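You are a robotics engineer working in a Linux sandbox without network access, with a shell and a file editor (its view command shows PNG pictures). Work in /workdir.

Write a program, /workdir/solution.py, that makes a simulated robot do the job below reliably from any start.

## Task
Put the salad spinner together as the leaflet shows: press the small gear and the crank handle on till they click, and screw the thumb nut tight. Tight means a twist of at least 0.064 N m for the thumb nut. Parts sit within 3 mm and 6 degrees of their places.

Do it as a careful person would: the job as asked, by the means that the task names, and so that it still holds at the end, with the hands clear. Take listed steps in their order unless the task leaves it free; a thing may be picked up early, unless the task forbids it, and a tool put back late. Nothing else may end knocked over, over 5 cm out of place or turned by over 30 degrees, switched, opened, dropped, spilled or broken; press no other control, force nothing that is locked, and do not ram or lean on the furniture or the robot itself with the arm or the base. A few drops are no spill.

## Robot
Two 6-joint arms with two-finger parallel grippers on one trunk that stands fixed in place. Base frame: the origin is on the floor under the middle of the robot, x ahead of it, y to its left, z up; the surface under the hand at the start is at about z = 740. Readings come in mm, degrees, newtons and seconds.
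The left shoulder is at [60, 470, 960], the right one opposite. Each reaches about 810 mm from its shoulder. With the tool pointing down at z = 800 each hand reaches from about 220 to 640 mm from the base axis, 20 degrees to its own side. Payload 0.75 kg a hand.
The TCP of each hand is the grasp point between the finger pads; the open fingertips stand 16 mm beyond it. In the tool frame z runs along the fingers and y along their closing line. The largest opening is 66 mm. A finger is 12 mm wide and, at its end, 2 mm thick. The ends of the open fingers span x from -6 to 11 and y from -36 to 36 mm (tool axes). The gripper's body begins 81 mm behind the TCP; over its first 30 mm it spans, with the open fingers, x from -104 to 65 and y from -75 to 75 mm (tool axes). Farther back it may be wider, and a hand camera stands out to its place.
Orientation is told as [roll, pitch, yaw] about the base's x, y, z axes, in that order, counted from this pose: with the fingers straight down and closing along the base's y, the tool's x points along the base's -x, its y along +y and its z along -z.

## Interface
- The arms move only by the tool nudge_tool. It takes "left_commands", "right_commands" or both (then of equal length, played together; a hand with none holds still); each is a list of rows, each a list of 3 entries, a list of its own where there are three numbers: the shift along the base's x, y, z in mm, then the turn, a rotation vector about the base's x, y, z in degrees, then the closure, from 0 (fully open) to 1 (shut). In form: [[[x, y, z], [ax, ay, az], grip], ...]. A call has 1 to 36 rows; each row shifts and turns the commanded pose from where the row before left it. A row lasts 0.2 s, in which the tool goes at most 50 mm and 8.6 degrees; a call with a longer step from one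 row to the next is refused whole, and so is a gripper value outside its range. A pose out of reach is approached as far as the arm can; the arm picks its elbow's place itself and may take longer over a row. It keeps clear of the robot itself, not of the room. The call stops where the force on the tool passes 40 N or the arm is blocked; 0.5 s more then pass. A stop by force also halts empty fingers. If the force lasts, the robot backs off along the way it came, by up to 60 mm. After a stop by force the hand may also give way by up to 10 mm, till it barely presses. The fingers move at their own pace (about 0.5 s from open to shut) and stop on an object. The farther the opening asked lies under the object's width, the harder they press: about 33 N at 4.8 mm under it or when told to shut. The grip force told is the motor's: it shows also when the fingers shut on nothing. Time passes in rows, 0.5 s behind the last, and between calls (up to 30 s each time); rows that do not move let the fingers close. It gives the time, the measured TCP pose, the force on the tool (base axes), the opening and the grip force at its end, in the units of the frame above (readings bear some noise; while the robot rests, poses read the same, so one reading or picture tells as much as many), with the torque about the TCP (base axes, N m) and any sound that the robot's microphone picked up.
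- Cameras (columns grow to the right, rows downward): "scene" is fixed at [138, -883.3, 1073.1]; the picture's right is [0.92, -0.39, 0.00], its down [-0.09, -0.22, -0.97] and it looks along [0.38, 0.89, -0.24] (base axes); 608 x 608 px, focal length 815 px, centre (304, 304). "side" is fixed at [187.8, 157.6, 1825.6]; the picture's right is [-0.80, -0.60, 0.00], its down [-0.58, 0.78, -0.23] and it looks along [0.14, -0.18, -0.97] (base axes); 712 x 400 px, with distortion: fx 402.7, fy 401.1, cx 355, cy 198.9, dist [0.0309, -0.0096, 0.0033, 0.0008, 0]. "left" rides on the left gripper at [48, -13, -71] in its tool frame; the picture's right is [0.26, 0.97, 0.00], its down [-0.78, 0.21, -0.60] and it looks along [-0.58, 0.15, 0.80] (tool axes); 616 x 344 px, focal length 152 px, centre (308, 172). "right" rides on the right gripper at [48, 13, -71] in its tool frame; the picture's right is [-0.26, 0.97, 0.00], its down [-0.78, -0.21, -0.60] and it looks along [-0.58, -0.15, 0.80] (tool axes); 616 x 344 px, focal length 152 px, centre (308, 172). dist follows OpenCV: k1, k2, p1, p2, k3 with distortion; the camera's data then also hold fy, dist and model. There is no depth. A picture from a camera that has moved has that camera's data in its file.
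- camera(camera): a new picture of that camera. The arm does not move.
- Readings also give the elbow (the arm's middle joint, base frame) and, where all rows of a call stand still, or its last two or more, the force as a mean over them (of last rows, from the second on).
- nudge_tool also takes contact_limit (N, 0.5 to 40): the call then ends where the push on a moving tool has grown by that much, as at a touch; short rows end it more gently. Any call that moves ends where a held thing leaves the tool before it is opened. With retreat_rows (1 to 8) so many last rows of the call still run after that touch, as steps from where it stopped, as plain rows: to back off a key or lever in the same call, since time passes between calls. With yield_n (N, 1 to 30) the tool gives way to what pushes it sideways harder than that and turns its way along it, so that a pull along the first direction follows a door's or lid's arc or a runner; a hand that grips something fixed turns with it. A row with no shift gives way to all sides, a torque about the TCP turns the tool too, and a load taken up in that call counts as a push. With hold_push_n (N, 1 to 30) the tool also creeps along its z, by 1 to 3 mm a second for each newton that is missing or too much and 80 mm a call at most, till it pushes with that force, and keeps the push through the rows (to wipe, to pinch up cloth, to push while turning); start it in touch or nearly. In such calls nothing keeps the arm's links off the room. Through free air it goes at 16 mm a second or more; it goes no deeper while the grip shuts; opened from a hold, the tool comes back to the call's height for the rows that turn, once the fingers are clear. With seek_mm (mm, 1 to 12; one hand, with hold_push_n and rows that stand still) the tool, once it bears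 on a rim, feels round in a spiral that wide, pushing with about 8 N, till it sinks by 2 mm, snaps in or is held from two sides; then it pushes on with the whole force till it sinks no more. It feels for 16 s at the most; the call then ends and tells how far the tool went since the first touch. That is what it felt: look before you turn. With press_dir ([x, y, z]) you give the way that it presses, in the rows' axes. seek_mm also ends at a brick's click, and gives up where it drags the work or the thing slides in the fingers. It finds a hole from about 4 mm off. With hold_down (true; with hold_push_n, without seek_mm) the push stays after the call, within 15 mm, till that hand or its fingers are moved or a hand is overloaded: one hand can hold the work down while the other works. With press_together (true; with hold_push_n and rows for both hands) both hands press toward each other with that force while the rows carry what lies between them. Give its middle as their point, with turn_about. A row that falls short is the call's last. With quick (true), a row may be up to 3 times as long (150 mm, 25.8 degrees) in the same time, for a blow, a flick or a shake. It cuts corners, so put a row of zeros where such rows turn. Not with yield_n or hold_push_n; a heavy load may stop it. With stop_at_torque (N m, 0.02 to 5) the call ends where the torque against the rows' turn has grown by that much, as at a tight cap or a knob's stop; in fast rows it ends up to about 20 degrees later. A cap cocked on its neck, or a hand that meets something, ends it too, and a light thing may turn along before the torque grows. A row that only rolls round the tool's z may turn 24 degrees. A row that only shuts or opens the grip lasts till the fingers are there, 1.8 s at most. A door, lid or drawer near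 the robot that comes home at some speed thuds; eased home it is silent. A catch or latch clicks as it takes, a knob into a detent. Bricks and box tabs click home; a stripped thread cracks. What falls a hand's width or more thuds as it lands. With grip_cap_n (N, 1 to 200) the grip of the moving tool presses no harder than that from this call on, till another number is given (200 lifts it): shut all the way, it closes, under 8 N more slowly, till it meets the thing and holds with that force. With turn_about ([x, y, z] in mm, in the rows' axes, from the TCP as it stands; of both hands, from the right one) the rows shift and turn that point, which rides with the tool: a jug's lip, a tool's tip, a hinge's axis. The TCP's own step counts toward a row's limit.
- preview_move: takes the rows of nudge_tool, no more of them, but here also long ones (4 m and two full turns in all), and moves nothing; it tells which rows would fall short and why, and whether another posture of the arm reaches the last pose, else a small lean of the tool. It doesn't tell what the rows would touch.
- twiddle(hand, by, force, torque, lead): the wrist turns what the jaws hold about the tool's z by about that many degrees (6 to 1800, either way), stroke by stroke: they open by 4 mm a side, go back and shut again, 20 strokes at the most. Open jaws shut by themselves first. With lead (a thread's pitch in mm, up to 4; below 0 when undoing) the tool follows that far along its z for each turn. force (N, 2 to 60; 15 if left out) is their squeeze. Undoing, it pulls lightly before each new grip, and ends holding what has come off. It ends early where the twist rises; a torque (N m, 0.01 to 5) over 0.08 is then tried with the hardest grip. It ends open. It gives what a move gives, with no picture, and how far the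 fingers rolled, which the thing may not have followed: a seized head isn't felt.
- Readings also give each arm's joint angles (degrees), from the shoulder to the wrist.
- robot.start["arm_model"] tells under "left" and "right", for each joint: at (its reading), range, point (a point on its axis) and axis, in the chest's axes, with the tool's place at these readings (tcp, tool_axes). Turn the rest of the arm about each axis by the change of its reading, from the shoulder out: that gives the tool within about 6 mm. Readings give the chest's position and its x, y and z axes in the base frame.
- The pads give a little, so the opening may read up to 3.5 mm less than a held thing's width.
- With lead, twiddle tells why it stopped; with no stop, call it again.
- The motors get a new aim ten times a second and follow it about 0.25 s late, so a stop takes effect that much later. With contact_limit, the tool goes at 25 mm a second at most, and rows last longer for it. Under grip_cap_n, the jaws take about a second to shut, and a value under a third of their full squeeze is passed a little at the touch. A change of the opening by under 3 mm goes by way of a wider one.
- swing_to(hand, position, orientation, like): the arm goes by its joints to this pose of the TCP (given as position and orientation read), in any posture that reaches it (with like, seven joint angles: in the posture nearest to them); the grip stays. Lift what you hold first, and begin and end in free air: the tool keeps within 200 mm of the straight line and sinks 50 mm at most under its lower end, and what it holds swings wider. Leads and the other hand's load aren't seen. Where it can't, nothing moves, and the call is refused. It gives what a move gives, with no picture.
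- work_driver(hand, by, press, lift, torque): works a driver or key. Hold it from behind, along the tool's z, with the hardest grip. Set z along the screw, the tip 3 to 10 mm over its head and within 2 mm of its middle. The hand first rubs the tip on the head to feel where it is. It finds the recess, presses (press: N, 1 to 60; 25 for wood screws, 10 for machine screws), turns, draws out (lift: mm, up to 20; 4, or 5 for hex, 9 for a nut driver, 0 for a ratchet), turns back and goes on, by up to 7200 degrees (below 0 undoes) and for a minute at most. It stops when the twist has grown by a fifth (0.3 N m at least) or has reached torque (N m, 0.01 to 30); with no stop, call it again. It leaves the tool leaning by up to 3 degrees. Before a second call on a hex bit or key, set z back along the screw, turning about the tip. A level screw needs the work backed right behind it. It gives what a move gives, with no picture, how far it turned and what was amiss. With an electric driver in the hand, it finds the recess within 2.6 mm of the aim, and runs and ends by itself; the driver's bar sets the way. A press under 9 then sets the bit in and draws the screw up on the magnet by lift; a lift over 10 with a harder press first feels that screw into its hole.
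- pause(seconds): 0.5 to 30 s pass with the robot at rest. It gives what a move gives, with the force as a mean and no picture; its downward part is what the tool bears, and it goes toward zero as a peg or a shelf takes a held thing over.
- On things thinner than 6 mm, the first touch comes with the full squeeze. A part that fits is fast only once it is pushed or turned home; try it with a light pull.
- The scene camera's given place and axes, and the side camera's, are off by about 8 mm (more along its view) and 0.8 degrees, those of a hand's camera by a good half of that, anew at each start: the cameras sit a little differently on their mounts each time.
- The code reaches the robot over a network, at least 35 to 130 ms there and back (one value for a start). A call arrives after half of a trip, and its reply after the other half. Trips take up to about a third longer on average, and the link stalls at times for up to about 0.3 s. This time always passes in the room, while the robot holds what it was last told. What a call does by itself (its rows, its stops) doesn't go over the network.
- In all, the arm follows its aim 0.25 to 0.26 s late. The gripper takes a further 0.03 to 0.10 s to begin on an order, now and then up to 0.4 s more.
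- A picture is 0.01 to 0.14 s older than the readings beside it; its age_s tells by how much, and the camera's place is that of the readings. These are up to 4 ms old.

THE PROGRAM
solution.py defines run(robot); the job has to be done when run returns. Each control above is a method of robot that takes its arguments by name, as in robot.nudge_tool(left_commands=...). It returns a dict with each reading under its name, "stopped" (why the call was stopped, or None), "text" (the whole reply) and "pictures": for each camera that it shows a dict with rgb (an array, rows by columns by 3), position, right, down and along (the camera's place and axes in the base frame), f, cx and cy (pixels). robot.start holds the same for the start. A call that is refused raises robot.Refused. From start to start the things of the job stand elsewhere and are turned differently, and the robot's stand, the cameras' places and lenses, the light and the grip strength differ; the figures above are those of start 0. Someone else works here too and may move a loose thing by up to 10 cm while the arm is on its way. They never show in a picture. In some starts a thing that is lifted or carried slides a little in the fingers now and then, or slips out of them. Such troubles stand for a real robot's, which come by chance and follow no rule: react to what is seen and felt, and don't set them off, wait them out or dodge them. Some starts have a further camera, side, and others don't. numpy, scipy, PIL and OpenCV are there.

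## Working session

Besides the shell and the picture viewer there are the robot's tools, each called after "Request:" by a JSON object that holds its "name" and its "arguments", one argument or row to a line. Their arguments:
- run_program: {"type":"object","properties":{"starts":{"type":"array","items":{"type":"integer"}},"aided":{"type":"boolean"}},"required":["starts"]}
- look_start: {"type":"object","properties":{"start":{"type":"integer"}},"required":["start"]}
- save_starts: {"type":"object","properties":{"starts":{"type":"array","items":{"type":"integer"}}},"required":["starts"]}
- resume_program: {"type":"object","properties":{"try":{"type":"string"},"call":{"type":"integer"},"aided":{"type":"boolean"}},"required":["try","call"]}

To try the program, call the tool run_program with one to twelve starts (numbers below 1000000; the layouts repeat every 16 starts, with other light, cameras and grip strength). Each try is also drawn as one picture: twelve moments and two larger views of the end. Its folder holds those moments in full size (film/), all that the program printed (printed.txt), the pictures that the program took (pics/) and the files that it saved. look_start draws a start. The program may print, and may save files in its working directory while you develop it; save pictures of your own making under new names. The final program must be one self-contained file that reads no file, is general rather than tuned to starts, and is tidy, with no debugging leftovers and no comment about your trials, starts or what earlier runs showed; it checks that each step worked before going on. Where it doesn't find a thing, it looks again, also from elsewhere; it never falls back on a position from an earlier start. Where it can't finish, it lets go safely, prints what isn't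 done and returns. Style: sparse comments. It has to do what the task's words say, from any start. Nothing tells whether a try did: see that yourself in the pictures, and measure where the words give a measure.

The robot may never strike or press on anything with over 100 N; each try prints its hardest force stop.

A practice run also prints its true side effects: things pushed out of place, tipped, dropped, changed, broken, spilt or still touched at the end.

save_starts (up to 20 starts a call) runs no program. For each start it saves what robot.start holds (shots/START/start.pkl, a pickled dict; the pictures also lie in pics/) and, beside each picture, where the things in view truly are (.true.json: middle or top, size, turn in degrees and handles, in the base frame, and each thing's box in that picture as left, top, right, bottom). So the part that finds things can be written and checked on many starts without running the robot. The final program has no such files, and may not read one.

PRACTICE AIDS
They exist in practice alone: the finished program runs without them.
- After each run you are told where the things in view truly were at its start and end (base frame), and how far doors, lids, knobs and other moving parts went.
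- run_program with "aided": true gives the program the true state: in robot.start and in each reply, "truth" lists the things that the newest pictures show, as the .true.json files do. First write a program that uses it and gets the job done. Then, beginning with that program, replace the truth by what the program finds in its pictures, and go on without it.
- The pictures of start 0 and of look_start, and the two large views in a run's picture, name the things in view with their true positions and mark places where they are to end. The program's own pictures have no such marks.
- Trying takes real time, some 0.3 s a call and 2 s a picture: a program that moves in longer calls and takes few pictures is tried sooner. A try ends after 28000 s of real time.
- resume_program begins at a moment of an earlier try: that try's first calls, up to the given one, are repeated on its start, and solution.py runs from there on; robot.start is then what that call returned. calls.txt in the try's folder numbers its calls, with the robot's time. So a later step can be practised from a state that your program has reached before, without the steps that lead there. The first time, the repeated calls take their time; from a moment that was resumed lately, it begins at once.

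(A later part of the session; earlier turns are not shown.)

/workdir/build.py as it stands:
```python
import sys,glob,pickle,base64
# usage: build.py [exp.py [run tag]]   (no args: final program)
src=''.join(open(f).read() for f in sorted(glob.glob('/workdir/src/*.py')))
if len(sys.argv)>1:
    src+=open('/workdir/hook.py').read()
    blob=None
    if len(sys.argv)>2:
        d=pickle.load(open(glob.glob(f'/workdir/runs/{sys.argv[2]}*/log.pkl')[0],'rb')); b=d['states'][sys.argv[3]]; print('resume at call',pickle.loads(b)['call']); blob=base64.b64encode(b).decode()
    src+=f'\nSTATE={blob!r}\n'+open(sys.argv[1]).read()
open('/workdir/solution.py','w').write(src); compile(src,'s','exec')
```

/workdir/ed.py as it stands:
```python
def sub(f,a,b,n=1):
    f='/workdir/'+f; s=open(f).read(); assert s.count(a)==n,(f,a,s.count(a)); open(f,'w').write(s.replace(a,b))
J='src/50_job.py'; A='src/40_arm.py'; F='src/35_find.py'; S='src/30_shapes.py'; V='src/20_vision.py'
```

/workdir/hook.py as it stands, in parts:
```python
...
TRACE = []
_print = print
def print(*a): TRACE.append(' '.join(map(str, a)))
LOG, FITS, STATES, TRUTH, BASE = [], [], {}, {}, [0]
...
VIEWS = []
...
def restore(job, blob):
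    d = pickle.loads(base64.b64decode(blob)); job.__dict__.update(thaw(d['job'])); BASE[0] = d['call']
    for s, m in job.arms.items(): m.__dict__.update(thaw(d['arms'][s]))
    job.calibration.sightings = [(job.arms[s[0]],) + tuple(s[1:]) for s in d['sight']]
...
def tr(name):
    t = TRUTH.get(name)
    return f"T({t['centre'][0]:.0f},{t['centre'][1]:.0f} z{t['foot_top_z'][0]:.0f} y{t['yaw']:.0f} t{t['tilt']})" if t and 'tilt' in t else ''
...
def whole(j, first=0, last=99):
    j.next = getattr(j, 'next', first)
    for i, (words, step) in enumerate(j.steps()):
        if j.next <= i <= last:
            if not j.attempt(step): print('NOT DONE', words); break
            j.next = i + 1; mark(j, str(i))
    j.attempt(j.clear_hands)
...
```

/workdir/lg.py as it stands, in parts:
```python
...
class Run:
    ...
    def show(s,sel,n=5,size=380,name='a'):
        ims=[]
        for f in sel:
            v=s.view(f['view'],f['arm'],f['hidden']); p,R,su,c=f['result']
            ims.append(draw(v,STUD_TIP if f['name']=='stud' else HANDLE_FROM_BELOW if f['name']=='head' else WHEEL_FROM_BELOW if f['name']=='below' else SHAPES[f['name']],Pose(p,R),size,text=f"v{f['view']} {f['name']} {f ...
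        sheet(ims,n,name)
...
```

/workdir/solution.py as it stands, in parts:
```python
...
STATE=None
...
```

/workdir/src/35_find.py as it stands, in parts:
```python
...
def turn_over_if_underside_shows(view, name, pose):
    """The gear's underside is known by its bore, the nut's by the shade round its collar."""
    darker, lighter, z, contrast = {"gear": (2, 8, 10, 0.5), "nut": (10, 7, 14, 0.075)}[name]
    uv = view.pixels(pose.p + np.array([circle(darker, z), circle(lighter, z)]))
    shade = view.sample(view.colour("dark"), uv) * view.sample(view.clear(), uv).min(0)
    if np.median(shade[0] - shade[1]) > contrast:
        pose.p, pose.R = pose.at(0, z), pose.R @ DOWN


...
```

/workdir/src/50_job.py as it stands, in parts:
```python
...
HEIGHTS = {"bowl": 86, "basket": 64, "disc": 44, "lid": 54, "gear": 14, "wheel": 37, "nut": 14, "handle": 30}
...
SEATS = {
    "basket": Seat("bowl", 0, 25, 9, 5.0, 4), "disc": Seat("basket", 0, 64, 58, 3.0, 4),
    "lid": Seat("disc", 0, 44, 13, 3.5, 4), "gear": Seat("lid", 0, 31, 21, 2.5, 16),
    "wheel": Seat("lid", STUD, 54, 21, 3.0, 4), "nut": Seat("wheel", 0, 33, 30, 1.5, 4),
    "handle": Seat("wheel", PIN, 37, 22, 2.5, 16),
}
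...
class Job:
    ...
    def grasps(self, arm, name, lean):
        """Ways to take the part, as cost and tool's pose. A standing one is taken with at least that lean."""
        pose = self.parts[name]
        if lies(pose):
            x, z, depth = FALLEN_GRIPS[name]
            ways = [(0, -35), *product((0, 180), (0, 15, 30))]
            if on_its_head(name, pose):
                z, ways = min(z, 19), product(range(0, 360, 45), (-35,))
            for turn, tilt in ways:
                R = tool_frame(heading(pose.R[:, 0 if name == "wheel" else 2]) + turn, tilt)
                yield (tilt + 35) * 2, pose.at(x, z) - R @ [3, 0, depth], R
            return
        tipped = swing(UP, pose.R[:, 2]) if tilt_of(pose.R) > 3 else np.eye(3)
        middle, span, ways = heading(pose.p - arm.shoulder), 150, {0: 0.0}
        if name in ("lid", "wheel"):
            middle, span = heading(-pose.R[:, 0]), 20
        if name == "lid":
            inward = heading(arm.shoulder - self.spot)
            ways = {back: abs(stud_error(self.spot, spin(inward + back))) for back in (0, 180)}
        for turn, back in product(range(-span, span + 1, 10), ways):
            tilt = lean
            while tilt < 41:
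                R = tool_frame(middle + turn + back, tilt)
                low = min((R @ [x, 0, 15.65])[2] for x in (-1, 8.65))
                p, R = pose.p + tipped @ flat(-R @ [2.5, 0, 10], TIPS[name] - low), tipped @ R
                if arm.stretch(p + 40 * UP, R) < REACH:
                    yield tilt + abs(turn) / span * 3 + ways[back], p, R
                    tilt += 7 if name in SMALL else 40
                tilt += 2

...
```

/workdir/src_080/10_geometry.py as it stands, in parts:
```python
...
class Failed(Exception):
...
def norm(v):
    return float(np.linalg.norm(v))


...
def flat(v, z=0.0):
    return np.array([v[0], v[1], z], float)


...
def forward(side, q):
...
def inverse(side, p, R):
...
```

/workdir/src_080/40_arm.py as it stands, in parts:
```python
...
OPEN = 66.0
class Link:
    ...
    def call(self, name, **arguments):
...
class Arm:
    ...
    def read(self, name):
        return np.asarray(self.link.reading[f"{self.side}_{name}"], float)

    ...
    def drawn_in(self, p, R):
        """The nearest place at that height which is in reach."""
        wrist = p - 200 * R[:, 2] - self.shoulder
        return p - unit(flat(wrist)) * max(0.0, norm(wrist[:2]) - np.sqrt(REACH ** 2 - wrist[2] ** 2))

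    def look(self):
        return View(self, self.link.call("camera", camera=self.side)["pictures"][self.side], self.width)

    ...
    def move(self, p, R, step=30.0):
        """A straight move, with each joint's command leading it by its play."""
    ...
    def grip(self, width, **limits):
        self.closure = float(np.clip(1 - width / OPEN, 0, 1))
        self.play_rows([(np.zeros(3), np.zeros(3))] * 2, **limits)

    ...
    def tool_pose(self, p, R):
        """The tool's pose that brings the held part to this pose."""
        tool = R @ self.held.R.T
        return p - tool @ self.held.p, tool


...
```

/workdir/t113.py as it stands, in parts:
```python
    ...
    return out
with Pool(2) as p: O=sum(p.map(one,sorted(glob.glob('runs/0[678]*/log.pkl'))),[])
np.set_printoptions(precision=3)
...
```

```bash
cd /workdir && grep -E "detect|Trouble|pick:" runs/084_start247/trace.txt | cut -c1-130 | tail -32; cat > t114.py <<'E'
from lg import *
for tag in sys.argv[1:]:
    r=Run(tag); last=None
    for i,(n,k,x) in enumerate(r.log):
        for t in x.get('truth',[]):
            if t['name']=='black parts tray':
                c=np.array(t['centre'])
                if last is not None and norm(c-last)>1.5:
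                    y=next(l[2] for l in r.log[i::-1] if 'right_position' in l[2]); print(tag,i+1,n,c-last,y['right_position'],y['right_orientation'],y['right_gripper_width'])
                last=c
E
python3 t114.py 084_start232
```

```text
  detect 32 (480.2,-361.2,753.2 y-180 t180.0 s0.85/40) ax-165 T(475,-358 z740 y80 t180)
 158 pick: nut (480.2,-361.2,753.6 y-180 t180.0 s0.85/40) r lean35 q6 58 str358 w26.5 held 7.6,-0.0,6.0 T(473,-355 z758 y77 t179)
Trouble: fallen over.
  detect 34 (471.4,-368.1,755.4 y4 t90.0 s0.96/26) ax94 T(469,-354 z735 y5 t90)
  detect 35 None  T(469,-354 z735 y5 t90)
  detect 36 (471.4,-367.7,755.4 y3 t90.0 s0.93/25) ax93 T(469,-354 z735 y5 t90)
  detect 37 (470.6,-351.5,755.2 y-169 t90.0 s0.89/41) ax-79 T(469,-354 z735 y5 t90)
  detect 38 (471.6,-366.4,754.2 y4 t90.0 s0.83/34) ax94 T(469,-354 z735 y5 t90)
  detect 39 (473.1,-366.7,752.9 y5 t89.8 s0.96/43) ax95 T(469,-354 z735 y5 t90)
 193 pick: nut (473.1,-366.7,753.2 y5 t89.8 s0.96/43) r lean0 q6 -82 str429 w26.5 held 11.8,-0.0,11.1 T(470,-354 z759 y5 t90)
Trouble: fallen over.
  detect 41 (478.2,-361.5,755.4 y-134 t89.9 s1.00/26) ax-44 T(482,-360 z734 y-135 t90)
  detect 42 (478.4,-361.7,755.0 y-137 t89.9 s0.90/37) ax-47 T(482,-360 z734 y-135 t90)
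 216 pick: nut (478.4,-361.7,754.3 y-137 t89.9 s0.90/37) r lean35 q6 35 str509 w25.8 held 10.7,-0.0,15.3 T(482,-359 z761 y-137 t90
Trouble: fallen over.
  detect 44 (476.2,-367.6,741.9 y-0 t0.0 s0.97/28) ax-94 T(475,-360 z740 y48 t0)
  detect 45 (480.4,-364.7,739.2 y0 t0.1 s0.94/51) ax-14 T(475,-360 z740 y48 t0)
 242 pick: nut (480.4,-364.7,739.6 y0 t0.1 s0.94/51) r lean29 q6 88 str351 w26.4 held 8.9,-0.0,19.2 T(476,-360 z765 y48 t1)
Trouble RESULT True T(478,-358 z740 y132 t0)
  detect 47 (479.2,-365.6,742.0 y-0 t0.0 s0.93/28) ax-92 T(478,-358 z740 y132 t0)
  detect 48 (483.7,-360.3,741.2 y0 t0.1 s0.98/45) ax-37 T(478,-358 z740 y132 t0)
 268 pick: nut (483.7,-360.3,754.6 y-180 t179.9 s0.98/45) r lean35 q6 60 str351 w25.8 held 7.5,-0.0,5.3 T(479,-357 z763 y132 t0)
  detect 50 (471.6,-352.5,755.6 y-177 t90.0 s0.89/24) ax-87 T(470,-352 z740 y5 t90)
Trouble INJECT nut T(470,-352 z740 y5 t90)
  detect 51 (471.3,-351.4,755.6 y-175 t90.0 s0.89/24) ax-85 T(470,-352 z740 y5 t90)
  detect 52 (472.3,-349.5,755.1 y-176 t89.9 s0.93/38) ax-86 T(470,-352 z740 y5 t90)
 295 pick: nut (473.3,-363.5,754.3 y4 t90.1 s0.93/38) r lean35 q6 -49 str470 w26.4 held 10.7,0.0,16.8 T(471,-353 z764 y5 t90)
  detect 54 (476.3,-368.3,756.0 y180 t180.0 s0.97/29) ax-12 T(475,-361 z740 y3 t178)
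Trouble INJECT nut T(475,-361 z740 y3 t178)
  detect 55 (479.7,-366.9,738.2 y0 t0.1 s0.89/48) ax-29 T(475,-361 z740 y3 t178)
 320 pick: nut (479.7,-366.9,739.1 y0 t0.1 s0.89/48) r lean29 q6 89 str350 w26.0 held 6.8,-0.0,19.4 T(475,-362 z764 y3 t179)
Trouble RESULT True T(477,-363 z740 y86 t179)
084_start232 79 nudge_tool [3. 2. 0.] [545.9, -384.5, 752.2] [1.2, 31.7, -64.3] 26.1
084_start232 132 nudge_tool [9. 0. 0.] [453.0, -313.4, 760.4] [-0.6, 36.8, 87.3] 26.0
084_start232 262 nudge_tool [ 5. -2.  0.] [451.7, -320.1, 758.8] [-1.6, 35.9, 54.9] 26.2
```

```bash
cd /workdir && sed -i "s#runs/0\[678\]\*/log.pkl#runs/08[34]*/log.pkl#" t113.py && python3 t113.py | grep nut && python3 - <<'E'
from lg import *
r=Run('084_start247')
S=[max((f for f in r.fits if f['view']==i and f['name']=='nut'),key=lambda f:f['result'][2]) for i in (32,54,55,45)]
r.show(S,4,300)
E
```

```text
nut 0 flip 38 [0.077 0.152 0.213 0.248]
nut 0 up table 51 [-0.02   0.001  0.017  0.02 ]
nut 0 side 37 [-0.139 -0.041  0.154  0.159]
nut 240 flip 18 [0.068 0.127 0.224 0.232]
nut 240 up table 33 [-0.002  0.007  0.016  0.016]
nut 240 side 56 [-0.093  0.002  0.225  0.283]
nut 300 up table 46 [-0.021 -0.     0.026  0.026]
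```

View /workdir/v/a.png

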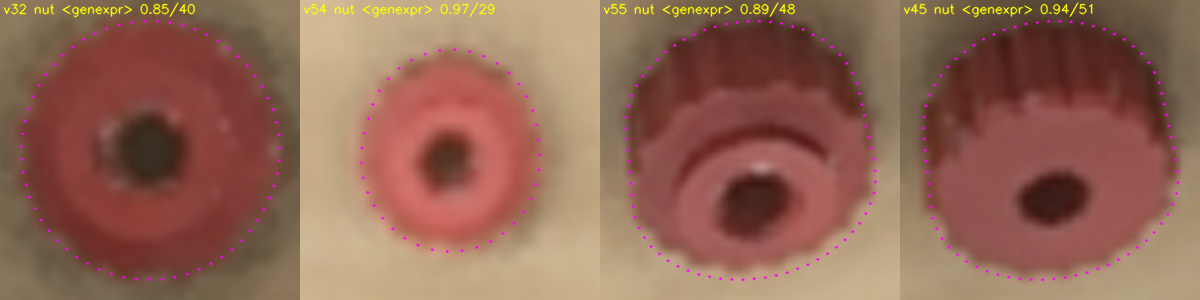

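```bash
cd /workdir && cat > e203.py <<'E'
from ed import *
sub(F,'(10, 7, 14, 0.075)','(10, 7, 14, 0.05)')
sub(J,'z, ways = min(z, 19), product','z, ways = min(z, HEIGHTS[name] - 9, 19), product')
E
python3 e203.py; python3 build.py x22.py
```

```text
(no output)
```

Request:
{"name": "run_program", "arguments": {
  "starts": [195,232,247,269],
  "aided": true
}}

```text
start 195: the program ran to its end; ended at 416 s after 303 calls; force stops 0; side effects: none; picture: runs/085_start195/film.png
truly, at the start (base frame, mm): spinner bowl middle [445.0, 73.0, 783.0], turned -105.0 degrees; spinner basket middle [426.0, 444.0, 776.0], turned -98.0 degrees; drive disc middle [562.0, 318.0, 766.0], turned -98.0 degrees; spinner lid middle [552.0, -160.0, 771.0], turned -90.0 degrees; crank wheel middle [377.0, -290.0, 762.0], turned 84.0 degrees; small gear middle [423.0, -117.0, 751.0], turned 126.0 degrees; thumb nut middle [516.0, -333.0, 751.0], turned -117.0 degrees; crank handle middle [560.0, -287.0, 759.0], turned 79.0 degrees; black parts tray middle [490.0, -205.0, 746.0], turned -90.0 degrees; grey parts tray middle [493.0, 384.0, 746.0], turned -98.0 degrees; green napkin middle [497.0, -536.0, 758.0]
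truly, at the end (base frame, mm): spinner bowl middle [356.0, 30.0, 783.0], turned -106.0 degrees; spinner basket middle [426.0, 444.0, 776.0], turned -98.0 degrees; drive disc middle [562.0, 318.0, 766.0], turned -98.0 degrees; spinner lid middle [552.0, -160.0, 771.0], turned -90.0 degrees; crank wheel middle [377.0, -289.0, 762.0], turned 84.0 degrees; small gear middle [423.0, -117.0, 751.0], turned 126.0 degrees; thumb nut middle [449.0, -406.0, 747.0], turned -51.0 degrees; crank handle middle [560.0, -287.0, 759.0], turned 79.0 degrees; green napkin middle [497.0, -536.0, 758.0]; black parts tray middle [490.0, -205.0, 746.0], turned -90.0 degrees; grey parts tray middle [493.0, 384.0, 746.0], turned -98.0 degrees; blue checked towel middle [777.0, -543.0, 756.0]
['Trouble INJECT nut T(445,-247 z741 y19 t90)', 'Trouble INJECT nut T(449,-252 z744 y-57 t180)', 'Trouble: fallen over.', 'Trouble RESULT True T(448,-406 z740 y64 t0)', 'Trouble INJECT nut T(447,-246 z744 y-161 t90)', 'Trouble INJECT nut T(446,-252 z744 y112 t180)', 'Trouble: fallen over.', 'Trouble RESULT True T(449,-406 z740 y-51 t0)']

start 232: the program ran to its end; ended at 472 s after 343 calls; force stops 0; side effects: none; picture: runs/085_start232/film.png
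truly, at the start (base frame, mm): spinner bowl middle [522.0, -18.0, 783.0], turned -84.0 degrees; spinner basket middle [434.0, 330.0, 776.0], turned -91.0 degrees; drive disc middle [585.0, 223.0, 766.0], turned -91.0 degrees; spinner lid middle [540.0, -243.0, 771.0], turned -86.0 degrees; crank wheel middle [370.0, -371.0, 762.0], turned -131.0 degrees; small gear middle [370.0, 37.0, 747.0], turned 30.0 degrees; thumb nut middle [547.0, -378.0, 751.0], turned -62.0 degrees; crank handle middle [477.0, -377.0, 759.0], turned -174.0 degrees; black parts tray middle [481.0, -291.0, 746.0], turned -86.0 degrees; green napkin middle [497.0, -636.0, 758.0]; grey parts tray middle [508.0, 279.0, 746.0], turned -91.0 degrees
truly, at the end (base frame, mm): spinner bowl middle [375.0, -1.0, 783.0], turned -83.0 degrees; spinner basket middle [434.0, 330.0, 776.0], turned -91.0 degrees; drive disc middle [585.0, 223.0, 766.0], turned -91.0 degrees; spinner lid middle [540.0, -244.0, 771.0], turned -87.0 degrees; crank wheel middle [370.0, -371.0, 762.0], turned -132.0 degrees; small gear middle [374.0, -209.0, 751.0], turned 12.0 degrees; thumb nut middle [557.0, -471.0, 747.0], turned -144.0 degrees; crank handle middle [478.0, -379.0, 759.0], turned -175.0 degrees; green napkin middle [497.0, -636.0, 758.0]; black parts tray middle [481.0, -293.0, 746.0], turned -87.0 degrees; blue checked towel middle [777.0, -643.0, 756.0]; grey parts tray middle [508.0, 279.0, 746.0], turned -91.0 degrees
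['Trouble INJECT nut T(444,-323 z740 y10 t90)', 'Trouble INJECT nut T(445,-326 z744 y-47 t180)', 'Trouble: fallen over.', 'Trouble RESULT True T(557,-472 z740 y36 t0)', 'Trouble INJECT nut T(443,-323 z741 y-169 t90)', 'Trouble INJECT nut T(446,-330 z744 y117 t180)', 'Trouble: fallen over.', 'Trouble: fallen over.', 'Trouble RESULT True T(557,-471 z740 y-144 t0)']

start 247: the program ran to its end; ended at 510 s after 363 calls; force stops 0; side effects: none; picture: runs/085_start247/film.png
truly, at the start (base frame, mm): spinner bowl middle [519.0, 132.0, 783.0], turned -84.0 degrees; spinner basket middle [428.0, 493.0, 776.0], turned -93.0 degrees; drive disc middle [574.0, 379.0, 766.0], turned -93.0 degrees; spinner lid middle [553.0, -98.0, 771.0], turned -92.0 degrees; crank wheel middle [390.0, -200.0, 762.0], turned 84.0 degrees; small gear middle [320.0, 231.0, 747.0], turned -152.0 degrees; thumb nut middle [347.0, -80.0, 751.0], turned 165.0 degrees; crank handle middle [604.0, -217.0, 759.0], turned 73.0 degrees; black parts tray middle [490.0, -141.0, 746.0], turned -92.0 degrees; grey parts tray middle [500.0, 439.0, 746.0], turned -93.0 degrees
truly, at the end (base frame, mm): spinner bowl middle [355.0, 107.0, 783.0], turned -88.0 degrees; spinner basket middle [428.0, 493.0, 776.0], turned -93.0 degrees; drive disc middle [574.0, 379.0, 766.0], turned -93.0 degrees; spinner lid middle [553.0, -98.0, 771.0], turned -92.0 degrees; crank wheel middle [390.0, -200.0, 762.0], turned 84.0 degrees; small gear middle [373.0, 342.0, 751.0], turned -132.0 degrees; thumb nut middle [480.0, -356.0, 747.0], turned 74.0 degrees; crank handle middle [604.0, -217.0, 759.0], turned 73.0 degrees; green napkin middle [497.0, -484.0, 754.0]; black parts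 tray middle [490.0, -141.0, 746.0], turned -92.0 degrees; blue checked towel middle [777.0, -493.0, 756.0]; grey parts tray middle [500.0, 439.0, 746.0], turned -93.0 degrees
['Trouble INJECT nut T(466,-353 z736 y4 t90)', 'Trouble INJECT nut T(476,-359 z741 y79 t180)', 'Trouble: fallen over.', 'Trouble: fallen over.', 'Trouble RESULT True T(480,-361 z740 y166 t0)', 'Trouble INJECT nut T(481,-351 z739 y-176 t90)', 'Trouble INJECT nut T(480,-359 z740 y176 t180)', 'Trouble: fallen over.', 'Trouble: fallen over.', 'Trouble: fallen over.', 'Trouble RESULT True T(480,-356 z740 y74 t0)']

start 269: the program ran to its end; ended at 489 s after 355 calls; force stops 0; side effects: none; picture: runs/085_start269/film.png
truly, at the start (base frame, mm): spinner bowl middle [514.0, 110.0, 783.0], turned 91.0 degrees; spinner basket middle [355.0, 461.0, 776.0], turned -89.0 degrees; drive disc middle [510.0, 360.0, 766.0], turned -89.0 degrees; spinner lid middle [502.0, -110.0, 771.0], turned -90.0 degrees; crank wheel middle [367.0, -273.0, 762.0], turned -96.0 degrees; small gear middle [300.0, -42.0, 751.0], turned -7.0 degrees; thumb nut middle [538.0, -237.0, 751.0], turned 136.0 degrees; crank handle middle [286.0, -175.0, 759.0], turned -105.0 degrees; black parts tray middle [440.0, -155.0, 746.0], turned -90.0 degrees; grey parts tray middle [431.0, 413.0, 746.0], turned -89.0 degrees; green napkin middle [447.0, -486.0, 758.0]; spinner leaflet middle [800.0, 183.0, 873.0], turned -96.0 degrees
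truly, at the end (base frame, mm): spinner bowl middle [352.0, 82.0, 783.0], turned 90.0 degrees; spinner basket middle [355.0, 461.0, 776.0], turned -89.0 degrees; drive disc middle [510.0, 360.0, 766.0], turned -89.0 degrees; spinner lid middle [501.0, -110.0, 771.0], turned -90.0 degrees; crank wheel middle [366.0, -272.0, 762.0], turned -96.0 degrees; small gear middle [302.0, -366.0, 747.0], turned -69.0 degrees; thumb nut middle [444.0, -355.0, 747.0], turned -121.0 degrees; crank handle middle [285.0, -174.0, 759.0], turned -106.0 degrees; green napkin middle [447.0, -485.0, 756.0]; black parts tray middle [439.0, -155.0, 746.0], turned -90.0 degrees; grey parts tray middle [431.0, 413.0, 746.0], turned -89.0 degrees; blue checked towel middle [727.0, -493.0, 756.0]
['Trouble INJECT nut T(358,-163 z738 y34 t90)', 'Trouble INJECT nut T(365,-169 z744 y77 t180)', 'Trouble: fallen over.', 'Trouble: fallen over.', 'Trouble RESULT True T(445,-357 z740 y29 t0)', 'Trouble INJECT nut T(360,-161 z743 y-146 t90)', 'Trouble INJECT nut T(364,-164 z744 y-150 t180)', 'Trouble: fallen over.', 'Trouble RESULT True T(444,-355 z740 y-121 t0)']
```

```bash
cd /workdir && cp -r src src_085 && sed -n 7,60p x19.py; cat > t115.py <<'E'
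# real slip-outs in logs
import glob,re
n=0;k=0
for f in sorted(glob.glob('runs/0[4-8]*/trace.txt')):
    T=open(f).read()
    if '== 11' not in T or 'INJECT' in T or '== 0' not in T: continue
    n+=1; L=T.splitlines()
    for i,l in enumerate(L):
        if l.startswith('Trouble'):
            pk=next((x for x in L[i::-1] if ' pick:' in x),''); nx=next((x for x in L[i:] if ' pick:' in x or 'search' in x),'')
            print(f[5:17],l[9:60],'|',re.findall(r'pick: (\w+ \([-\d.,]+)',pk),re.findall(r'T\(.*?\)',nx))
print(n)
E
python3 t115.py | cut -c1-170 | tail -32
```

```text
after(Job, 'put_aside', lambda j, r, arm: f'{ori_s(arm)} {ps(j.parts["handle"])} {tr("handle")}')
def go(j):
    rng = np.random.default_rng(int(abs(j.link.reading['right_position'][0] * 10 + j.link.reading['left_ft_force'][0] * 1000)))
    j.attempt(j.survey)
    def get():
        arm = j.choose_arm('handle')[0]
        j.pick(arm, 'handle', 0)
        if lies(j.parts['handle']): raise Failed('fallen')
        j.hand = arm
    res = []
    for i in range(5):
        ok = j.attempt(get); res.append(int(ok))
        print(f'ROUND {i} {ok} {tr("handle")}')
        if not ok or i == 4: break
        arm = j.hand; p = j.free_place(arm, 'handle') + flat(rng.uniform(-25, 25, 2)); R = arm.pose[1]
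        R = tool_frame(heading(p - arm.shoulder) - 80 * SIDE[arm.side], rng.uniform(35, 75))
        arm.travel(flat(p, rng.uniform(850, 900)), R, 900.0, 25.0)
        arm.grip(50); j.link.call('pause', seconds=1.5); arm.holds = None
        arm.look(); print(f'DROP -> {tr("handle")}'); res.append(tr('handle').split()[-1])
    _print(res); j.attempt(j.clear_hands)
def dump():
    open('trace.txt', 'w').write('\n'.join(TRACE) + '\n')
    pickle.dump(dict(log=LOG, fits=FITS, views=VIEWS, states=STATES), open('log.pkl', 'wb'))
074_start174 stopped in row 2 (right hand): the held thing left  | ['lid (603.4,-238.6,743.8'] ['T(584,-219 z763 y-81 t1)']
075_start173 stopped in row 1 (left hand): the held thing left t | ['basket (358.5,459.9,744.9'] ['T(358,457 z769 y-82 t0)']
075_start173 stopped in row 1 (left hand): the held thing left t | ['basket (360.3,457.8,744.7'] ['T(360,467 z768 y-80 t0)']
51
```

```bash
cd /workdir && cat > x23.py <<'E'
def run(robot):
    for t in robot.start.get('truth', []): TRUTH[t['name'].split()[-1]] = t
    j=Job(robot)
    if STATE: restore(j,STATE)
    try: go(j)
    except Exception: print(traceback.format_exc()); _print('CRASH')
    dump()
DROPS = []; RNG = []
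_carry = Job.carry
def carry(j, arm, p, Q):
    name = arm.holds
    if name in DROPS and traceback.extract_stack()[-2].name == 'put_on':
        DROPS.remove(name)
        tool, R = arm.tool_pose(p, Q); p0, R0 = arm.pose
        h = tool[2] + max(j.ceiling - p[2], 0); a = arm.drawn_in(flat(p0, h), R0); b = arm.drawn_in(flat(tool, h), R)
        d = RNG[0].uniform(10, 225); up = norm(a - p0)
        def at(d):
            if d < up: return p0 + (a - p0) * d / up, R0
            t = min((d - up) / norm(b - a), 1); q0, q1 = arm.inverse(a, R0), arm.inverse(b, R)
            return a + (b - a) * t, arm.forward(q0 + (q1 - q0) * t)[1]
        if d > up: arm.move(a, R0, 25.0)
        arm.move(*at(d), 25.0)
        arm.closure = 1 - (arm.width + 10) / OPEN
        arm.move(*at(d + 40), 25.0)
        j.link.call('pause', seconds=1.0); arm.grip(0); arm.look()
        print(f'Trouble DROP {name} {d:.0f} {tr(name)}')
        raise Failed('left')
    return _carry(j, arm, p, Q)
Job.carry = carry
def go(j):
    RNG.append(np.random.default_rng(int(abs(j.link.reading['right_position'][0] * 10 + j.link.reading['left_ft_force'][0] * 1000))))
    if not STATE: DROPS.extend(RNG[0].choice(list(SEATS), 4, replace=False))
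    whole(j)
def dump():
    open('trace.txt', 'w').write('\n'.join(TRACE) + '\n'); _print([l[8:60] for l in TRACE if l.startswith(('Trouble', 'NOT')) and l != 'Trouble: left.'])
    pickle.dump(dict(log=LOG, fits=FITS, views=VIEWS, states=STATES), open('log.pkl', 'wb'))
E
python3 build.py x23.py
```

```text
(no output)
```

Request:
{"name": "run_program", "arguments": {
  "starts": [192,193,194,195,196,197,198,199,232,233,234,235],
  "aided": true
}}

```text
start 192: the program ran to its end; ended at 601 s after 513 calls; force stops 0; side effects: none; picture: runs/086_start192/film.png
truly, at the start (base frame, mm): spinner bowl middle [516.0, -26.0, 783.0], turned 6.0 degrees; spinner basket middle [367.0, 336.0, 776.0], turned -89.0 degrees; drive disc middle [521.0, 232.0, 766.0], turned -89.0 degrees; spinner lid middle [497.0, -257.0, 771.0], turned -91.0 degrees; crank wheel middle [304.0, -365.0, 762.0], turned 93.0 degrees; small gear middle [381.0, 18.0, 747.0], turned -8.0 degrees; thumb nut middle [266.0, 21.0, 747.0], turned -18.0 degrees; crank handle middle [389.0, -103.0, 755.0], turned -173.0 degrees; grey parts tray middle [443.0, 286.0, 746.0], turned -89.0 degrees; black parts tray middle [434.0, -301.0, 746.0], turned -91.0 degrees
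truly, at the end (base frame, mm): spinner bowl middle [375.0, 0.0, 783.0], turned 5.0 degrees; spinner basket middle [375.0, 0.0, 781.0], turned -120.0 degrees; drive disc middle [376.0, 2.0, 829.0], turned -119.0 degrees; spinner lid middle [375.0, 1.0, 847.0], turned -132.0 degrees; crank wheel middle [336.0, -44.0, 859.0], turned -129.0 degrees; small gear middle [376.0, 2.0, 848.0], turned 3.0 degrees; thumb nut middle [342.0, -36.0, 870.0], turned 13.0 degrees; crank handle middle [312.0, -73.0, 878.0], turned -163.0 degrees; black parts tray middle [433.0, -301.0, 746.0], turned -91.0 degrees; grey parts tray middle [443.0, 286.0, 746.0], turned -89.0 degrees; green napkin middle [447.0, -636.0, 758.0]
['DROP disc 179 T(471,169 z742 y-99 t5)', 'DROP gear 55 T(329,-207 z744 y-9 t0)', 'DROP wheel 136 T(304,-366 z744 y94 t0)', 'DROP handle 84 T(563,-416 z744 y145 t0)']

start 193: the program ran to its end; ended at 540 s after 471 calls; force stops 0; side effects: none; picture: runs/086_start193/film.png
truly, at the start (base frame, mm): spinner bowl middle [465.0, 35.0, 783.0], turned -90.0 degrees; spinner basket middle [353.0, 382.0, 776.0], turned -89.0 degrees; drive disc middle [508.0, 280.0, 766.0], turned -89.0 degrees; spinner lid middle [502.0, -210.0, 771.0], turned -90.0 degrees; crank wheel middle [320.0, -308.0, 762.0], turned 27.0 degrees; small gear middle [314.0, -216.0, 751.0], turned -148.0 degrees; thumb nut middle [330.0, -71.0, 747.0], turned -135.0 degrees; crank handle middle [391.0, -416.0, 755.0], turned -20.0 degrees; grey parts tray middle [429.0, 334.0, 746.0], turned -89.0 degrees; black parts tray middle [440.0, -255.0, 746.0], turned -90.0 degrees
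truly, at the end (base frame, mm): spinner bowl middle [369.0, -4.0, 783.0], turned -93.0 degrees; spinner basket middle [369.0, -5.0, 781.0], turned -132.0 degrees; drive disc middle [369.0, -5.0, 829.0], turned -127.0 degrees; spinner lid middle [368.0, -5.0, 847.0], turned -133.0 degrees; crank wheel middle [327.0, -49.0, 859.0], turned -138.0 degrees; small gear middle [369.0, -5.0, 848.0], turned -41.0 degrees; thumb nut middle [333.0, -42.0, 870.0], turned -146.0 degrees; crank handle middle [298.0, -75.0, 878.0], turned 30.0 degrees; grey parts tray middle [429.0, 334.0, 746.0], turned -89.0 degrees; black parts tray middle [440.0, -255.0, 746.0], turned -90.0 degrees; green napkin middle [447.0, -586.0, 758.0]
['DROP basket 27 T(352,383 z744 y-89 t0)', 'DROP disc 73 T(506,280 z744 y-89 t0)', 'DROP lid 197 T(455,-152 z743 y-97 t4)', 'DROP wheel 93 T(323,-308 z744 y30 t0)']

start 194: the program ran to its end; ended at 984 s after 744 calls; force stops 1, the hardest at 55 N; side effects: none; picture: runs/086_start194/film.png
truly, at the start (base frame, mm): spinner bowl middle [555.0, 84.0, 783.0], turned -99.0 degrees; spinner basket middle [423.0, 420.0, 776.0], turned -88.0 degrees; drive disc middle [580.0, 321.0, 766.0], turned -88.0 degrees; spinner lid middle [552.0, -160.0, 771.0], turned -90.0 degrees; crank wheel middle [388.0, -316.0, 762.0], turned -17.0 degrees; small gear middle [365.0, 28.0, 747.0], turned -134.0 degrees; thumb nut middle [291.0, -65.0, 747.0], turned 2.0 degrees; crank handle middle [290.0, -222.0, 755.0], turned -103.0 degrees; grey parts tray middle [500.0, 373.0, 746.0], turned -88.0 degrees; black parts tray middle [490.0, -205.0, 746.0], turned -90.0 degrees
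truly, at the end (base frame, mm): spinner bowl middle [427.0, 49.0, 783.0], turned -74.0 degrees; spinner basket middle [427.0, 49.0, 781.0], turned -86.0 degrees; drive disc middle [426.0, 49.0, 829.0], turned -82.0 degrees; spinner lid middle [427.0, 48.0, 847.0], turned -115.0 degrees; crank wheel middle [399.0, -6.0, 859.0], turned -126.0 degrees; small gear middle [426.0, 49.0, 848.0], turned 25.0 degrees; thumb nut middle [405.0, 2.0, 870.0], turned 94.0 degrees; crank handle middle [377.0, -37.0, 878.0], turned 154.0 degrees; black parts tray middle [452.0, -218.0, 746.0], turned -105.0 degrees; grey parts tray middle [500.0, 373.0, 746.0], turned -88.0 degrees; green napkin middle [497.0, -536.0, 758.0]
['DROP lid 173 T(507,-120 z743 y-97 t3)', 'DROP gear 150 T(369,-149 z744 y-36 t0)', 'DROP wheel 62 T(389,-316 z744 y-17 t0)', 'DROP handle 219 T(306,-51 z737 y-94 t83)', ' stopped in row 3 (right hand): the force on the too', ' the handle could not be gripped.', ' the handle could not be gripped.', ' the handle has fallen over.']

start 195: the program ran to its end; ended at 651 s after 552 calls; force stops 0; side effects: none; picture: runs/086_start195/film.png
truly, at the start (base frame, mm): spinner bowl middle [445.0, 73.0, 783.0], turned -105.0 degrees; spinner basket middle [426.0, 444.0, 776.0], turned -98.0 degrees; drive disc middle [562.0, 318.0, 766.0], turned -98.0 degrees; spinner lid middle [552.0, -160.0, 771.0], turned -90.0 degrees; crank wheel middle [377.0, -290.0, 762.0], turned 84.0 degrees; small gear middle [423.0, -117.0, 751.0], turned 126.0 degrees; thumb nut middle [516.0, -333.0, 751.0], turned -117.0 degrees; crank handle middle [560.0, -287.0, 759.0], turned 79.0 degrees; black parts tray middle [490.0, -205.0, 746.0],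 turned -90.0 degrees; grey parts tray middle [493.0, 384.0, 746.0], turned -98.0 degrees; green napkin middle [497.0, -536.0, 758.0]
truly, at the end (base frame, mm): spinner bowl middle [354.0, 36.0, 783.0], turned -108.0 degrees; spinner basket middle [355.0, 36.0, 781.0], turned -152.0 degrees; drive disc middle [354.0, 35.0, 829.0], turned -140.0 degrees; spinner lid middle [353.0, 35.0, 847.0], turned -126.0 degrees; crank wheel middle [318.0, -14.0, 859.0], turned -126.0 degrees; small gear middle [354.0, 35.0, 848.0], turned 40.0 degrees; thumb nut middle [324.0, -7.0, 870.0], turned -148.0 degrees; crank handle middle [295.0, -45.0, 878.0], turned -131.0 degrees; grey parts tray middle [493.0, 384.0, 746.0], turned -98.0 degrees; black parts tray middle [490.0, -205.0, 746.0], turned -90.0 degrees; green napkin middle [497.0, -536.0, 758.0]
['DROP basket 215 T(404,325 z744 y-114 t0)', 'DROP gear 151 T(417,-100 z744 y119 t0)', 'DROP wheel 108 T(376,-289 z744 y83 t0)', 'DROP handle 207 T(624,-178 z737 y113 t83)', ' the handle could not be gripped.', ' the handle has fallen over.']

start 196: the program ran to its end; ended at 540 s after 463 calls; force stops 0; side effects: none; picture: runs/086_start196/film.png
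truly, at the start (base frame, mm): spinner bowl middle [420.0, -29.0, 783.0], turned 83.0 degrees; spinner basket middle [429.0, 288.0, 776.0], turned -89.0 degrees; drive disc middle [584.0, 187.0, 766.0], turned -89.0 degrees; spinner lid middle [552.0, -310.0, 771.0], turned -90.0 degrees; crank wheel middle [372.0, -429.0, 762.0], turned 149.0 degrees; small gear middle [306.0, -170.0, 747.0], turned -55.0 degrees; thumb nut middle [422.0, -301.0, 751.0], turned -22.0 degrees; crank handle middle [334.0, -263.0, 759.0], turned -91.0 degrees; black parts tray middle [490.0, -355.0, 746.0], turned -90.0 degrees; grey parts tray middle [505.0, 240.0, 746.0], turned -89.0 degrees
truly, at the end (base frame, mm): spinner bowl middle [364.0, -7.0, 783.0], turned 83.0 degrees; spinner basket middle [364.0, -7.0, 781.0], turned -118.0 degrees; drive disc middle [364.0, -6.0, 829.0], turned -120.0 degrees; spinner lid middle [365.0, -6.0, 847.0], turned -131.0 degrees; crank wheel middle [326.0, -51.0, 859.0], turned -127.0 degrees; small gear middle [364.0, -6.0, 848.0], turned -33.0 degrees; thumb nut middle [331.0, -44.0, 870.0], turned 3.0 degrees; crank handle middle [302.0, -82.0, 878.0], turned -80.0 degrees; black parts tray middle [490.0, -355.0, 746.0], turned -90.0 degrees; grey parts tray middle [505.0, 240.0, 746.0], turned -89.0 degrees
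['DROP basket 154 T(415,228 z744 y-95 t0)', 'DROP gear 209 T(470,-396 z744 y-78 t0)', 'DROP nut 154 T(418,-289 z744 y-20 t0)', 'DROP handle 14 T(336,-262 z744 y-91 t0)']

start 197: the program ran to its end; ended at 592 s after 508 calls; force stops 0; side effects: none; picture: runs/086_start197/film.png
truly, at the start (base frame, mm): spinner bowl middle [515.0, -15.0, 783.0], turned -90.0 degrees; spinner basket middle [440.0, 305.0, 776.0], turned -93.0 degrees; drive disc middle [586.0, 192.0, 766.0], turned -93.0 degrees; spinner lid middle [552.0, -260.0, 771.0], turned -90.0 degrees; crank wheel middle [382.0, -359.0, 762.0], turned -7.0 degrees; small gear middle [365.0, 42.0, 747.0], turned 97.0 degrees; thumb nut middle [377.0, -127.0, 747.0], turned 94.0 degrees; crank handle middle [333.0, -274.0, 759.0], turned 179.0 degrees; black parts tray middle [490.0, -305.0, 746.0], turned -90.0 degrees; grey parts tray middle [511.0, 251.0, 746.0], turned -93.0 degrees
truly, at the end (base frame, mm): spinner bowl middle [360.0, 0.0, 783.0], turned -86.0 degrees; spinner basket middle [361.0, 0.0, 781.0], turned -128.0 degrees; drive disc middle [361.0, -1.0, 829.0], turned -110.0 degrees; spinner lid middle [360.0, -1.0, 847.0], turned -136.0 degrees; crank wheel middle [317.0, -42.0, 859.0], turned -135.0 degrees; small gear middle [361.0, -1.0, 848.0], turned 118.0 degrees; thumb nut middle [323.0, -36.0, 870.0], turned 58.0 degrees; crank handle middle [290.0, -70.0, 878.0], turned -134.0 degrees; black parts tray middle [490.0, -305.0, 746.0], turned -90.0 degrees; grey parts tray middle [511.0, 251.0, 746.0], turned -93.0 degrees; green napkin middle [497.0, -636.0, 758.0]
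['DROP disc 173 T(513,141 z743 y-89 t4)', 'DROP lid 87 T(552,-250 z744 y-90 t0)', 'DROP nut 39 T(479,-412 z744 y35 t0)', 'DROP handle 190 T(429,-217 z744 y-159 t0)']

start 198: the program ran to its end; ended at 564 s after 490 calls; force stops 0; side effects: none; picture: runs/086_start198/film.png
truly, at the start (base frame, mm): spinner bowl middle [438.0, 41.0, 783.0], turned -95.0 degrees; spinner basket middle [481.0, 384.0, 776.0], turned -93.0 degrees; drive disc middle [628.0, 270.0, 766.0], turned -93.0 degrees; spinner lid middle [612.0, -194.0, 772.0], turned -179.0 degrees; crank wheel middle [548.0, -439.0, 759.0], turned 70.0 degrees; small gear middle [413.0, -134.0, 751.0], turned 110.0 degrees; thumb nut middle [470.0, -276.0, 751.0], turned 93.0 degrees; crank handle middle [489.0, -140.0, 759.0], turned 122.0 degrees; black parts tray middle [544.0, -255.0, 746.0], turned -90.0 degrees
truly, at the end (base frame, mm): spinner bowl middle [402.0, -8.0, 783.0], turned -96.0 degrees; spinner basket middle [402.0, -8.0, 781.0], turned -134.0 degrees; drive disc middle [402.0, -8.0, 829.0], turned -133.0 degrees; spinner lid middle [401.0, -9.0, 847.0], turned -152.0 degrees; crank wheel middle [348.0, -37.0, 859.0], turned -156.0 degrees; small gear middle [402.0, -8.0, 848.0], turned 121.0 degrees; thumb nut middle [356.0, -33.0, 870.0], turned 124.0 degrees; crank handle middle [312.0, -52.0, 878.0], turned 143.0 degrees; black parts tray middle [545.0, -255.0, 746.0], turned -90.0 degrees; grey parts tray middle [553.0, 330.0, 746.0], turned -93.0 degrees; green napkin middle [547.0, -586.0, 758.0]
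['DROP basket 214 T(457,259 z744 y-108 t0)', 'DROP lid 215 T(530,-111 z727 y-159 t16)', 'DROP nut 43 T(472,-276 z744 y93 t0)', 'DROP handle 116 T(495,-139 z744 y122 t0)']

start 199: the program ran to its end; ended at 703 s after 585 calls; force stops 0; side effects: none; picture: runs/086_start199/film.png
truly, at the start (base frame, mm): spinner bowl middle [519.0, 131.0, 783.0], turned -84.0 degrees; spinner basket middle [428.0, 493.0, 776.0], turned -93.0 degrees; drive disc middle [575.0, 379.0, 766.0], turned -93.0 degrees; spinner lid middle [553.0, -98.0, 771.0], turned -92.0 degrees; crank wheel middle [390.0, -200.0, 762.0], turned 84.0 degrees; small gear middle [320.0, 231.0, 747.0], turned -152.0 degrees; thumb nut middle [346.0, -80.0, 751.0], turned 165.0 degrees; crank handle middle [604.0, -217.0, 759.0], turned 73.0 degrees; black parts tray middle [490.0, -141.0, 746.0], turned -92.0 degrees; grey parts tray middle [500.0, 439.0, 746.0], turned -93.0 degrees
truly, at the end (base frame, mm): spinner bowl middle [358.0, 98.0, 783.0], turned -85.0 degrees; spinner basket middle [358.0, 97.0, 781.0], turned -147.0 degrees; drive disc middle [358.0, 97.0, 829.0], turned -136.0 degrees; spinner lid middle [357.0, 96.0, 847.0], turned -118.0 degrees; crank wheel middle [329.0, 43.0, 859.0], turned -119.0 degrees; small gear middle [358.0, 97.0, 848.0], turned -161.0 degrees; thumb nut middle [333.0, 51.0, 870.0], turned -47.0 degrees; crank handle middle [311.0, 9.0, 878.0], turned 110.0 degrees; grey parts tray middle [500.0, 439.0, 746.0], turned -93.0 degrees; black parts tray middle [490.0, -140.0, 746.0], turned -92.0 degrees; green napkin middle [497.0, -486.0, 758.0]
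['DROP basket 135 T(419,448 z744 y-99 t0)', 'DROP disc 92 T(575,378 z744 y-94 t0)', 'DROP lid 193 T(495,-45 z743 y-99 t4)', 'DROP nut 179 T(411,-137 z744 y11 t180)', ' the nut has fallen over.']

start 232: the program ran to its end; ended at 562 s after 466 calls; force stops 0; side effects: none; picture: runs/086_start232/film.png
truly, at the start (base frame, mm): spinner bowl middle [522.0, -18.0, 783.0], turned -84.0 degrees; spinner basket middle [434.0, 330.0, 776.0], turned -91.0 degrees; drive disc middle [585.0, 223.0, 766.0], turned -91.0 degrees; spinner lid middle [540.0, -243.0, 771.0], turned -86.0 degrees; crank wheel middle [370.0, -371.0, 762.0], turned -131.0 degrees; small gear middle [370.0, 37.0, 747.0], turned 30.0 degrees; thumb nut middle [547.0, -378.0, 751.0], turned -62.0 degrees; crank handle middle [477.0, -377.0, 759.0], turned -174.0 degrees; black parts tray middle [481.0, -291.0, 746.0], turned -86.0 degrees; green napkin middle [497.0, -636.0, 758.0]; grey parts tray middle [508.0, 279.0, 746.0], turned -91.0 degrees
truly, at the end (base frame, mm): spinner bowl middle [378.0, -1.0, 783.0], turned -81.0 degrees; spinner basket middle [378.0, -1.0, 781.0], turned -125.0 degrees; drive disc middle [378.0, -1.0, 829.0], turned -125.0 degrees; spinner lid middle [378.0, -1.0, 847.0], turned -133.0 degrees; crank wheel middle [338.0, -45.0, 859.0], turned -130.0 degrees; small gear middle [378.0, -1.0, 848.0], turned 24.0 degrees; thumb nut middle [344.0, -38.0, 870.0], turned -26.0 degrees; crank handle middle [313.0, -74.0, 878.0], turned -130.0 degrees; black parts tray middle [481.0, -291.0, 746.0], turned -86.0 degrees; grey parts tray middle [508.0, 279.0, 746.0], turned -91.0 degrees; green napkin middle [497.0, -636.0, 758.0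]
['DROP basket 18 T(445,320 z744 y-91 t0)', 'DROP disc 71 T(588,221 z744 y-91 t0)', 'DROP gear 36 T(373,-209 z744 y12 t0)', 'DROP handle 114 T(478,-375 z744 y-174 t0)']

start 233: the program ran to its end; ended at 577 s after 505 calls; force stops 0; side effects: sp basket was dropped, not set down; sp lid was dropped, not set down; picture: runs/086_start233/film.png
truly, at the start (base frame, mm): spinner bowl middle [465.0, 35.0, 783.0], turned -90.0 degrees; spinner basket middle [377.0, 353.0, 776.0], turned -93.0 degrees; drive disc middle [525.0, 240.0, 766.0], turned -93.0 degrees; spinner lid middle [516.0, -257.0, 771.0], turned 138.0 degrees; crank wheel middle [313.0, -335.0, 762.0], turned 134.0 degrees; small gear middle [505.0, -88.0, 747.0], turned -100.0 degrees; thumb nut middle [286.0, 12.0, 747.0], turned 60.0 degrees; crank handle middle [286.0, -138.0, 759.0], turned 164.0 degrees; black parts tray middle [440.0, -255.0, 746.0], turned -90.0 degrees; grey parts tray middle [450.0, 299.0, 746.0], turned -93.0 degrees
truly, at the end (base frame, mm): spinner bowl middle [374.0, 4.0, 783.0], turned -87.0 degrees; spinner basket middle [374.0, 4.0, 781.0], turned -126.0 degrees; drive disc middle [374.0, 5.0, 829.0], turned -60.0 degrees; spinner lid middle [375.0, 5.0, 847.0], turned -133.0 degrees; crank wheel middle [333.0, -39.0, 859.0], turned -138.0 degrees; small gear middle [374.0, 5.0, 848.0], turned -132.0 degrees; thumb nut middle [340.0, -32.0, 870.0], turned 41.0 degrees; crank handle middle [304.0, -64.0, 878.0], turned 158.0 degrees; black parts tray middle [440.0, -255.0, 746.0], turned -90.0 degrees; grey parts tray middle [450.0, 299.0, 746.0], turned -93.0 degrees; green napkin middle [447.0, -586.0, 758.0]
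['DROP basket 112 T(375,331 z744 y-95 t0)', 'DROP lid 177 T(484,-202 z744 y159 t0)', 'DROP gear 137 T(504,-87 z740 y-101 t0)', 'DROP wheel 89 T(313,-335 z744 y134 t0)']

start 234: the program ran to its end; ended at 563 s after 478 calls; force stops 0; side effects: none; picture: runs/086_start234/film.png
truly, at the start (base frame, mm): spinner bowl middle [533.0, 49.0, 783.0], turned -77.0 degrees; spinner basket middle [426.0, 393.0, 776.0], turned -94.0 degrees; drive disc middle [571.0, 277.0, 766.0], turned -94.0 degrees; spinner lid middle [552.0, -210.0, 771.0], turned -90.0 degrees; crank wheel middle [381.0, -310.0, 762.0], turned 57.0 degrees; small gear middle [589.0, -342.0, 751.0], turned 129.0 degrees; thumb nut middle [316.0, 2.0, 747.0], turned 106.0 degrees; crank handle middle [347.0, -154.0, 759.0], turned -48.0 degrees; grey parts tray middle [497.0, 337.0, 746.0], turned -94.0 degrees; black parts tray middle [490.0, -255.0, 746.0], turned -90.0 degrees
truly, at the end (base frame, mm): spinner bowl middle [362.0, -9.0, 783.0], turned -85.0 degrees; spinner basket middle [363.0, -10.0, 781.0], turned -142.0 degrees; drive disc middle [363.0, -10.0, 829.0], turned -70.0 degrees; spinner lid middle [362.0, -10.0, 847.0], turned -137.0 degrees; crank wheel middle [319.0, -51.0, 859.0], turned -131.0 degrees; small gear middle [363.0, -10.0, 848.0], turned 164.0 degrees; thumb nut middle [325.0, -44.0, 870.0], turned -58.0 degrees; crank handle middle [294.0, -80.0, 878.0], turned -6.0 degrees; grey parts tray middle [497.0, 337.0, 746.0], turned -94.0 degrees; black parts tray middle [490.0, -255.0, 746.0], turned -90.0 degrees; green napkin middle [498.0, -586.0, 758.0]
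['DROP disc 11 T(571,276 z744 y-95 t0)', 'DROP gear 205 T(545,-276 z744 y138 t0)', 'DROP wheel 190 T(376,-316 z744 y54 t0)', 'DROP nut 192 T(287,-454 z740 y-111 t0)']

start 235: the program ran to its end; ended at 651 s after 540 calls; force stops 0; side effects: none; picture: runs/086_start235/film.png
truly, at the start (base frame, mm): spinner bowl middle [343.0, -57.0, 783.0], turned -102.0 degrees; spinner basket middle [352.0, 271.0, 776.0], turned -88.0 degrees; drive disc middle [509.0, 172.0, 766.0], turned -88.0 degrees; spinner lid middle [501.0, -305.0, 771.0], turned -93.0 degrees; crank wheel middle [324.0, -265.0, 762.0], turned -66.0 degrees; small gear middle [552.0, 4.0, 747.0], turned 43.0 degrees; thumb nut middle [491.0, -523.0, 747.0], turned 169.0 degrees; crank handle middle [523.0, -93.0, 755.0], turned -150.0 degrees; black parts tray middle [436.0, -347.0, 746.0], turned -93.0 degrees; grey parts tray middle [429.0, 224.0, 746.0], turned -88.0 degrees; green napkin middle [447.0, -686.0, 758.0]
truly, at the end (base frame, mm): spinner bowl middle [354.0, -24.0, 783.0], turned -100.0 degrees; spinner basket middle [354.0, -24.0, 781.0], turned -109.0 degrees; drive disc middle [353.0, -23.0, 829.0], turned -107.0 degrees; spinner lid middle [354.0, -22.0, 847.0], turned -131.0 degrees; crank wheel middle [314.0, -67.0, 859.0], turned -136.0 degrees; small gear middle [353.0, -23.0, 848.0], turned -11.0 degrees; thumb nut middle [321.0, -61.0, 870.0], turned -28.0 degrees; crank handle middle [286.0, -94.0, 878.0], turned 127.0 degrees; black parts tray middle [439.0, -346.0, 746.0], turned -93.0 degrees; grey parts tray middle [431.0, 225.0, 746.0], turned -88.0 degrees; green napkin middle [447.0, -686.0, 758.0]
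['DROP basket 112 T(353,244 z744 y-90 t0)', 'DROP gear 98 T(378,151 z744 y2 t0)', 'DROP nut 41 T(508,-533 z736 y-124 t90)', ' the nut has fallen over.', 'DROP handle 26 T(577,-75 z736 y-173 t83)', ' the handle has fallen over.']
```

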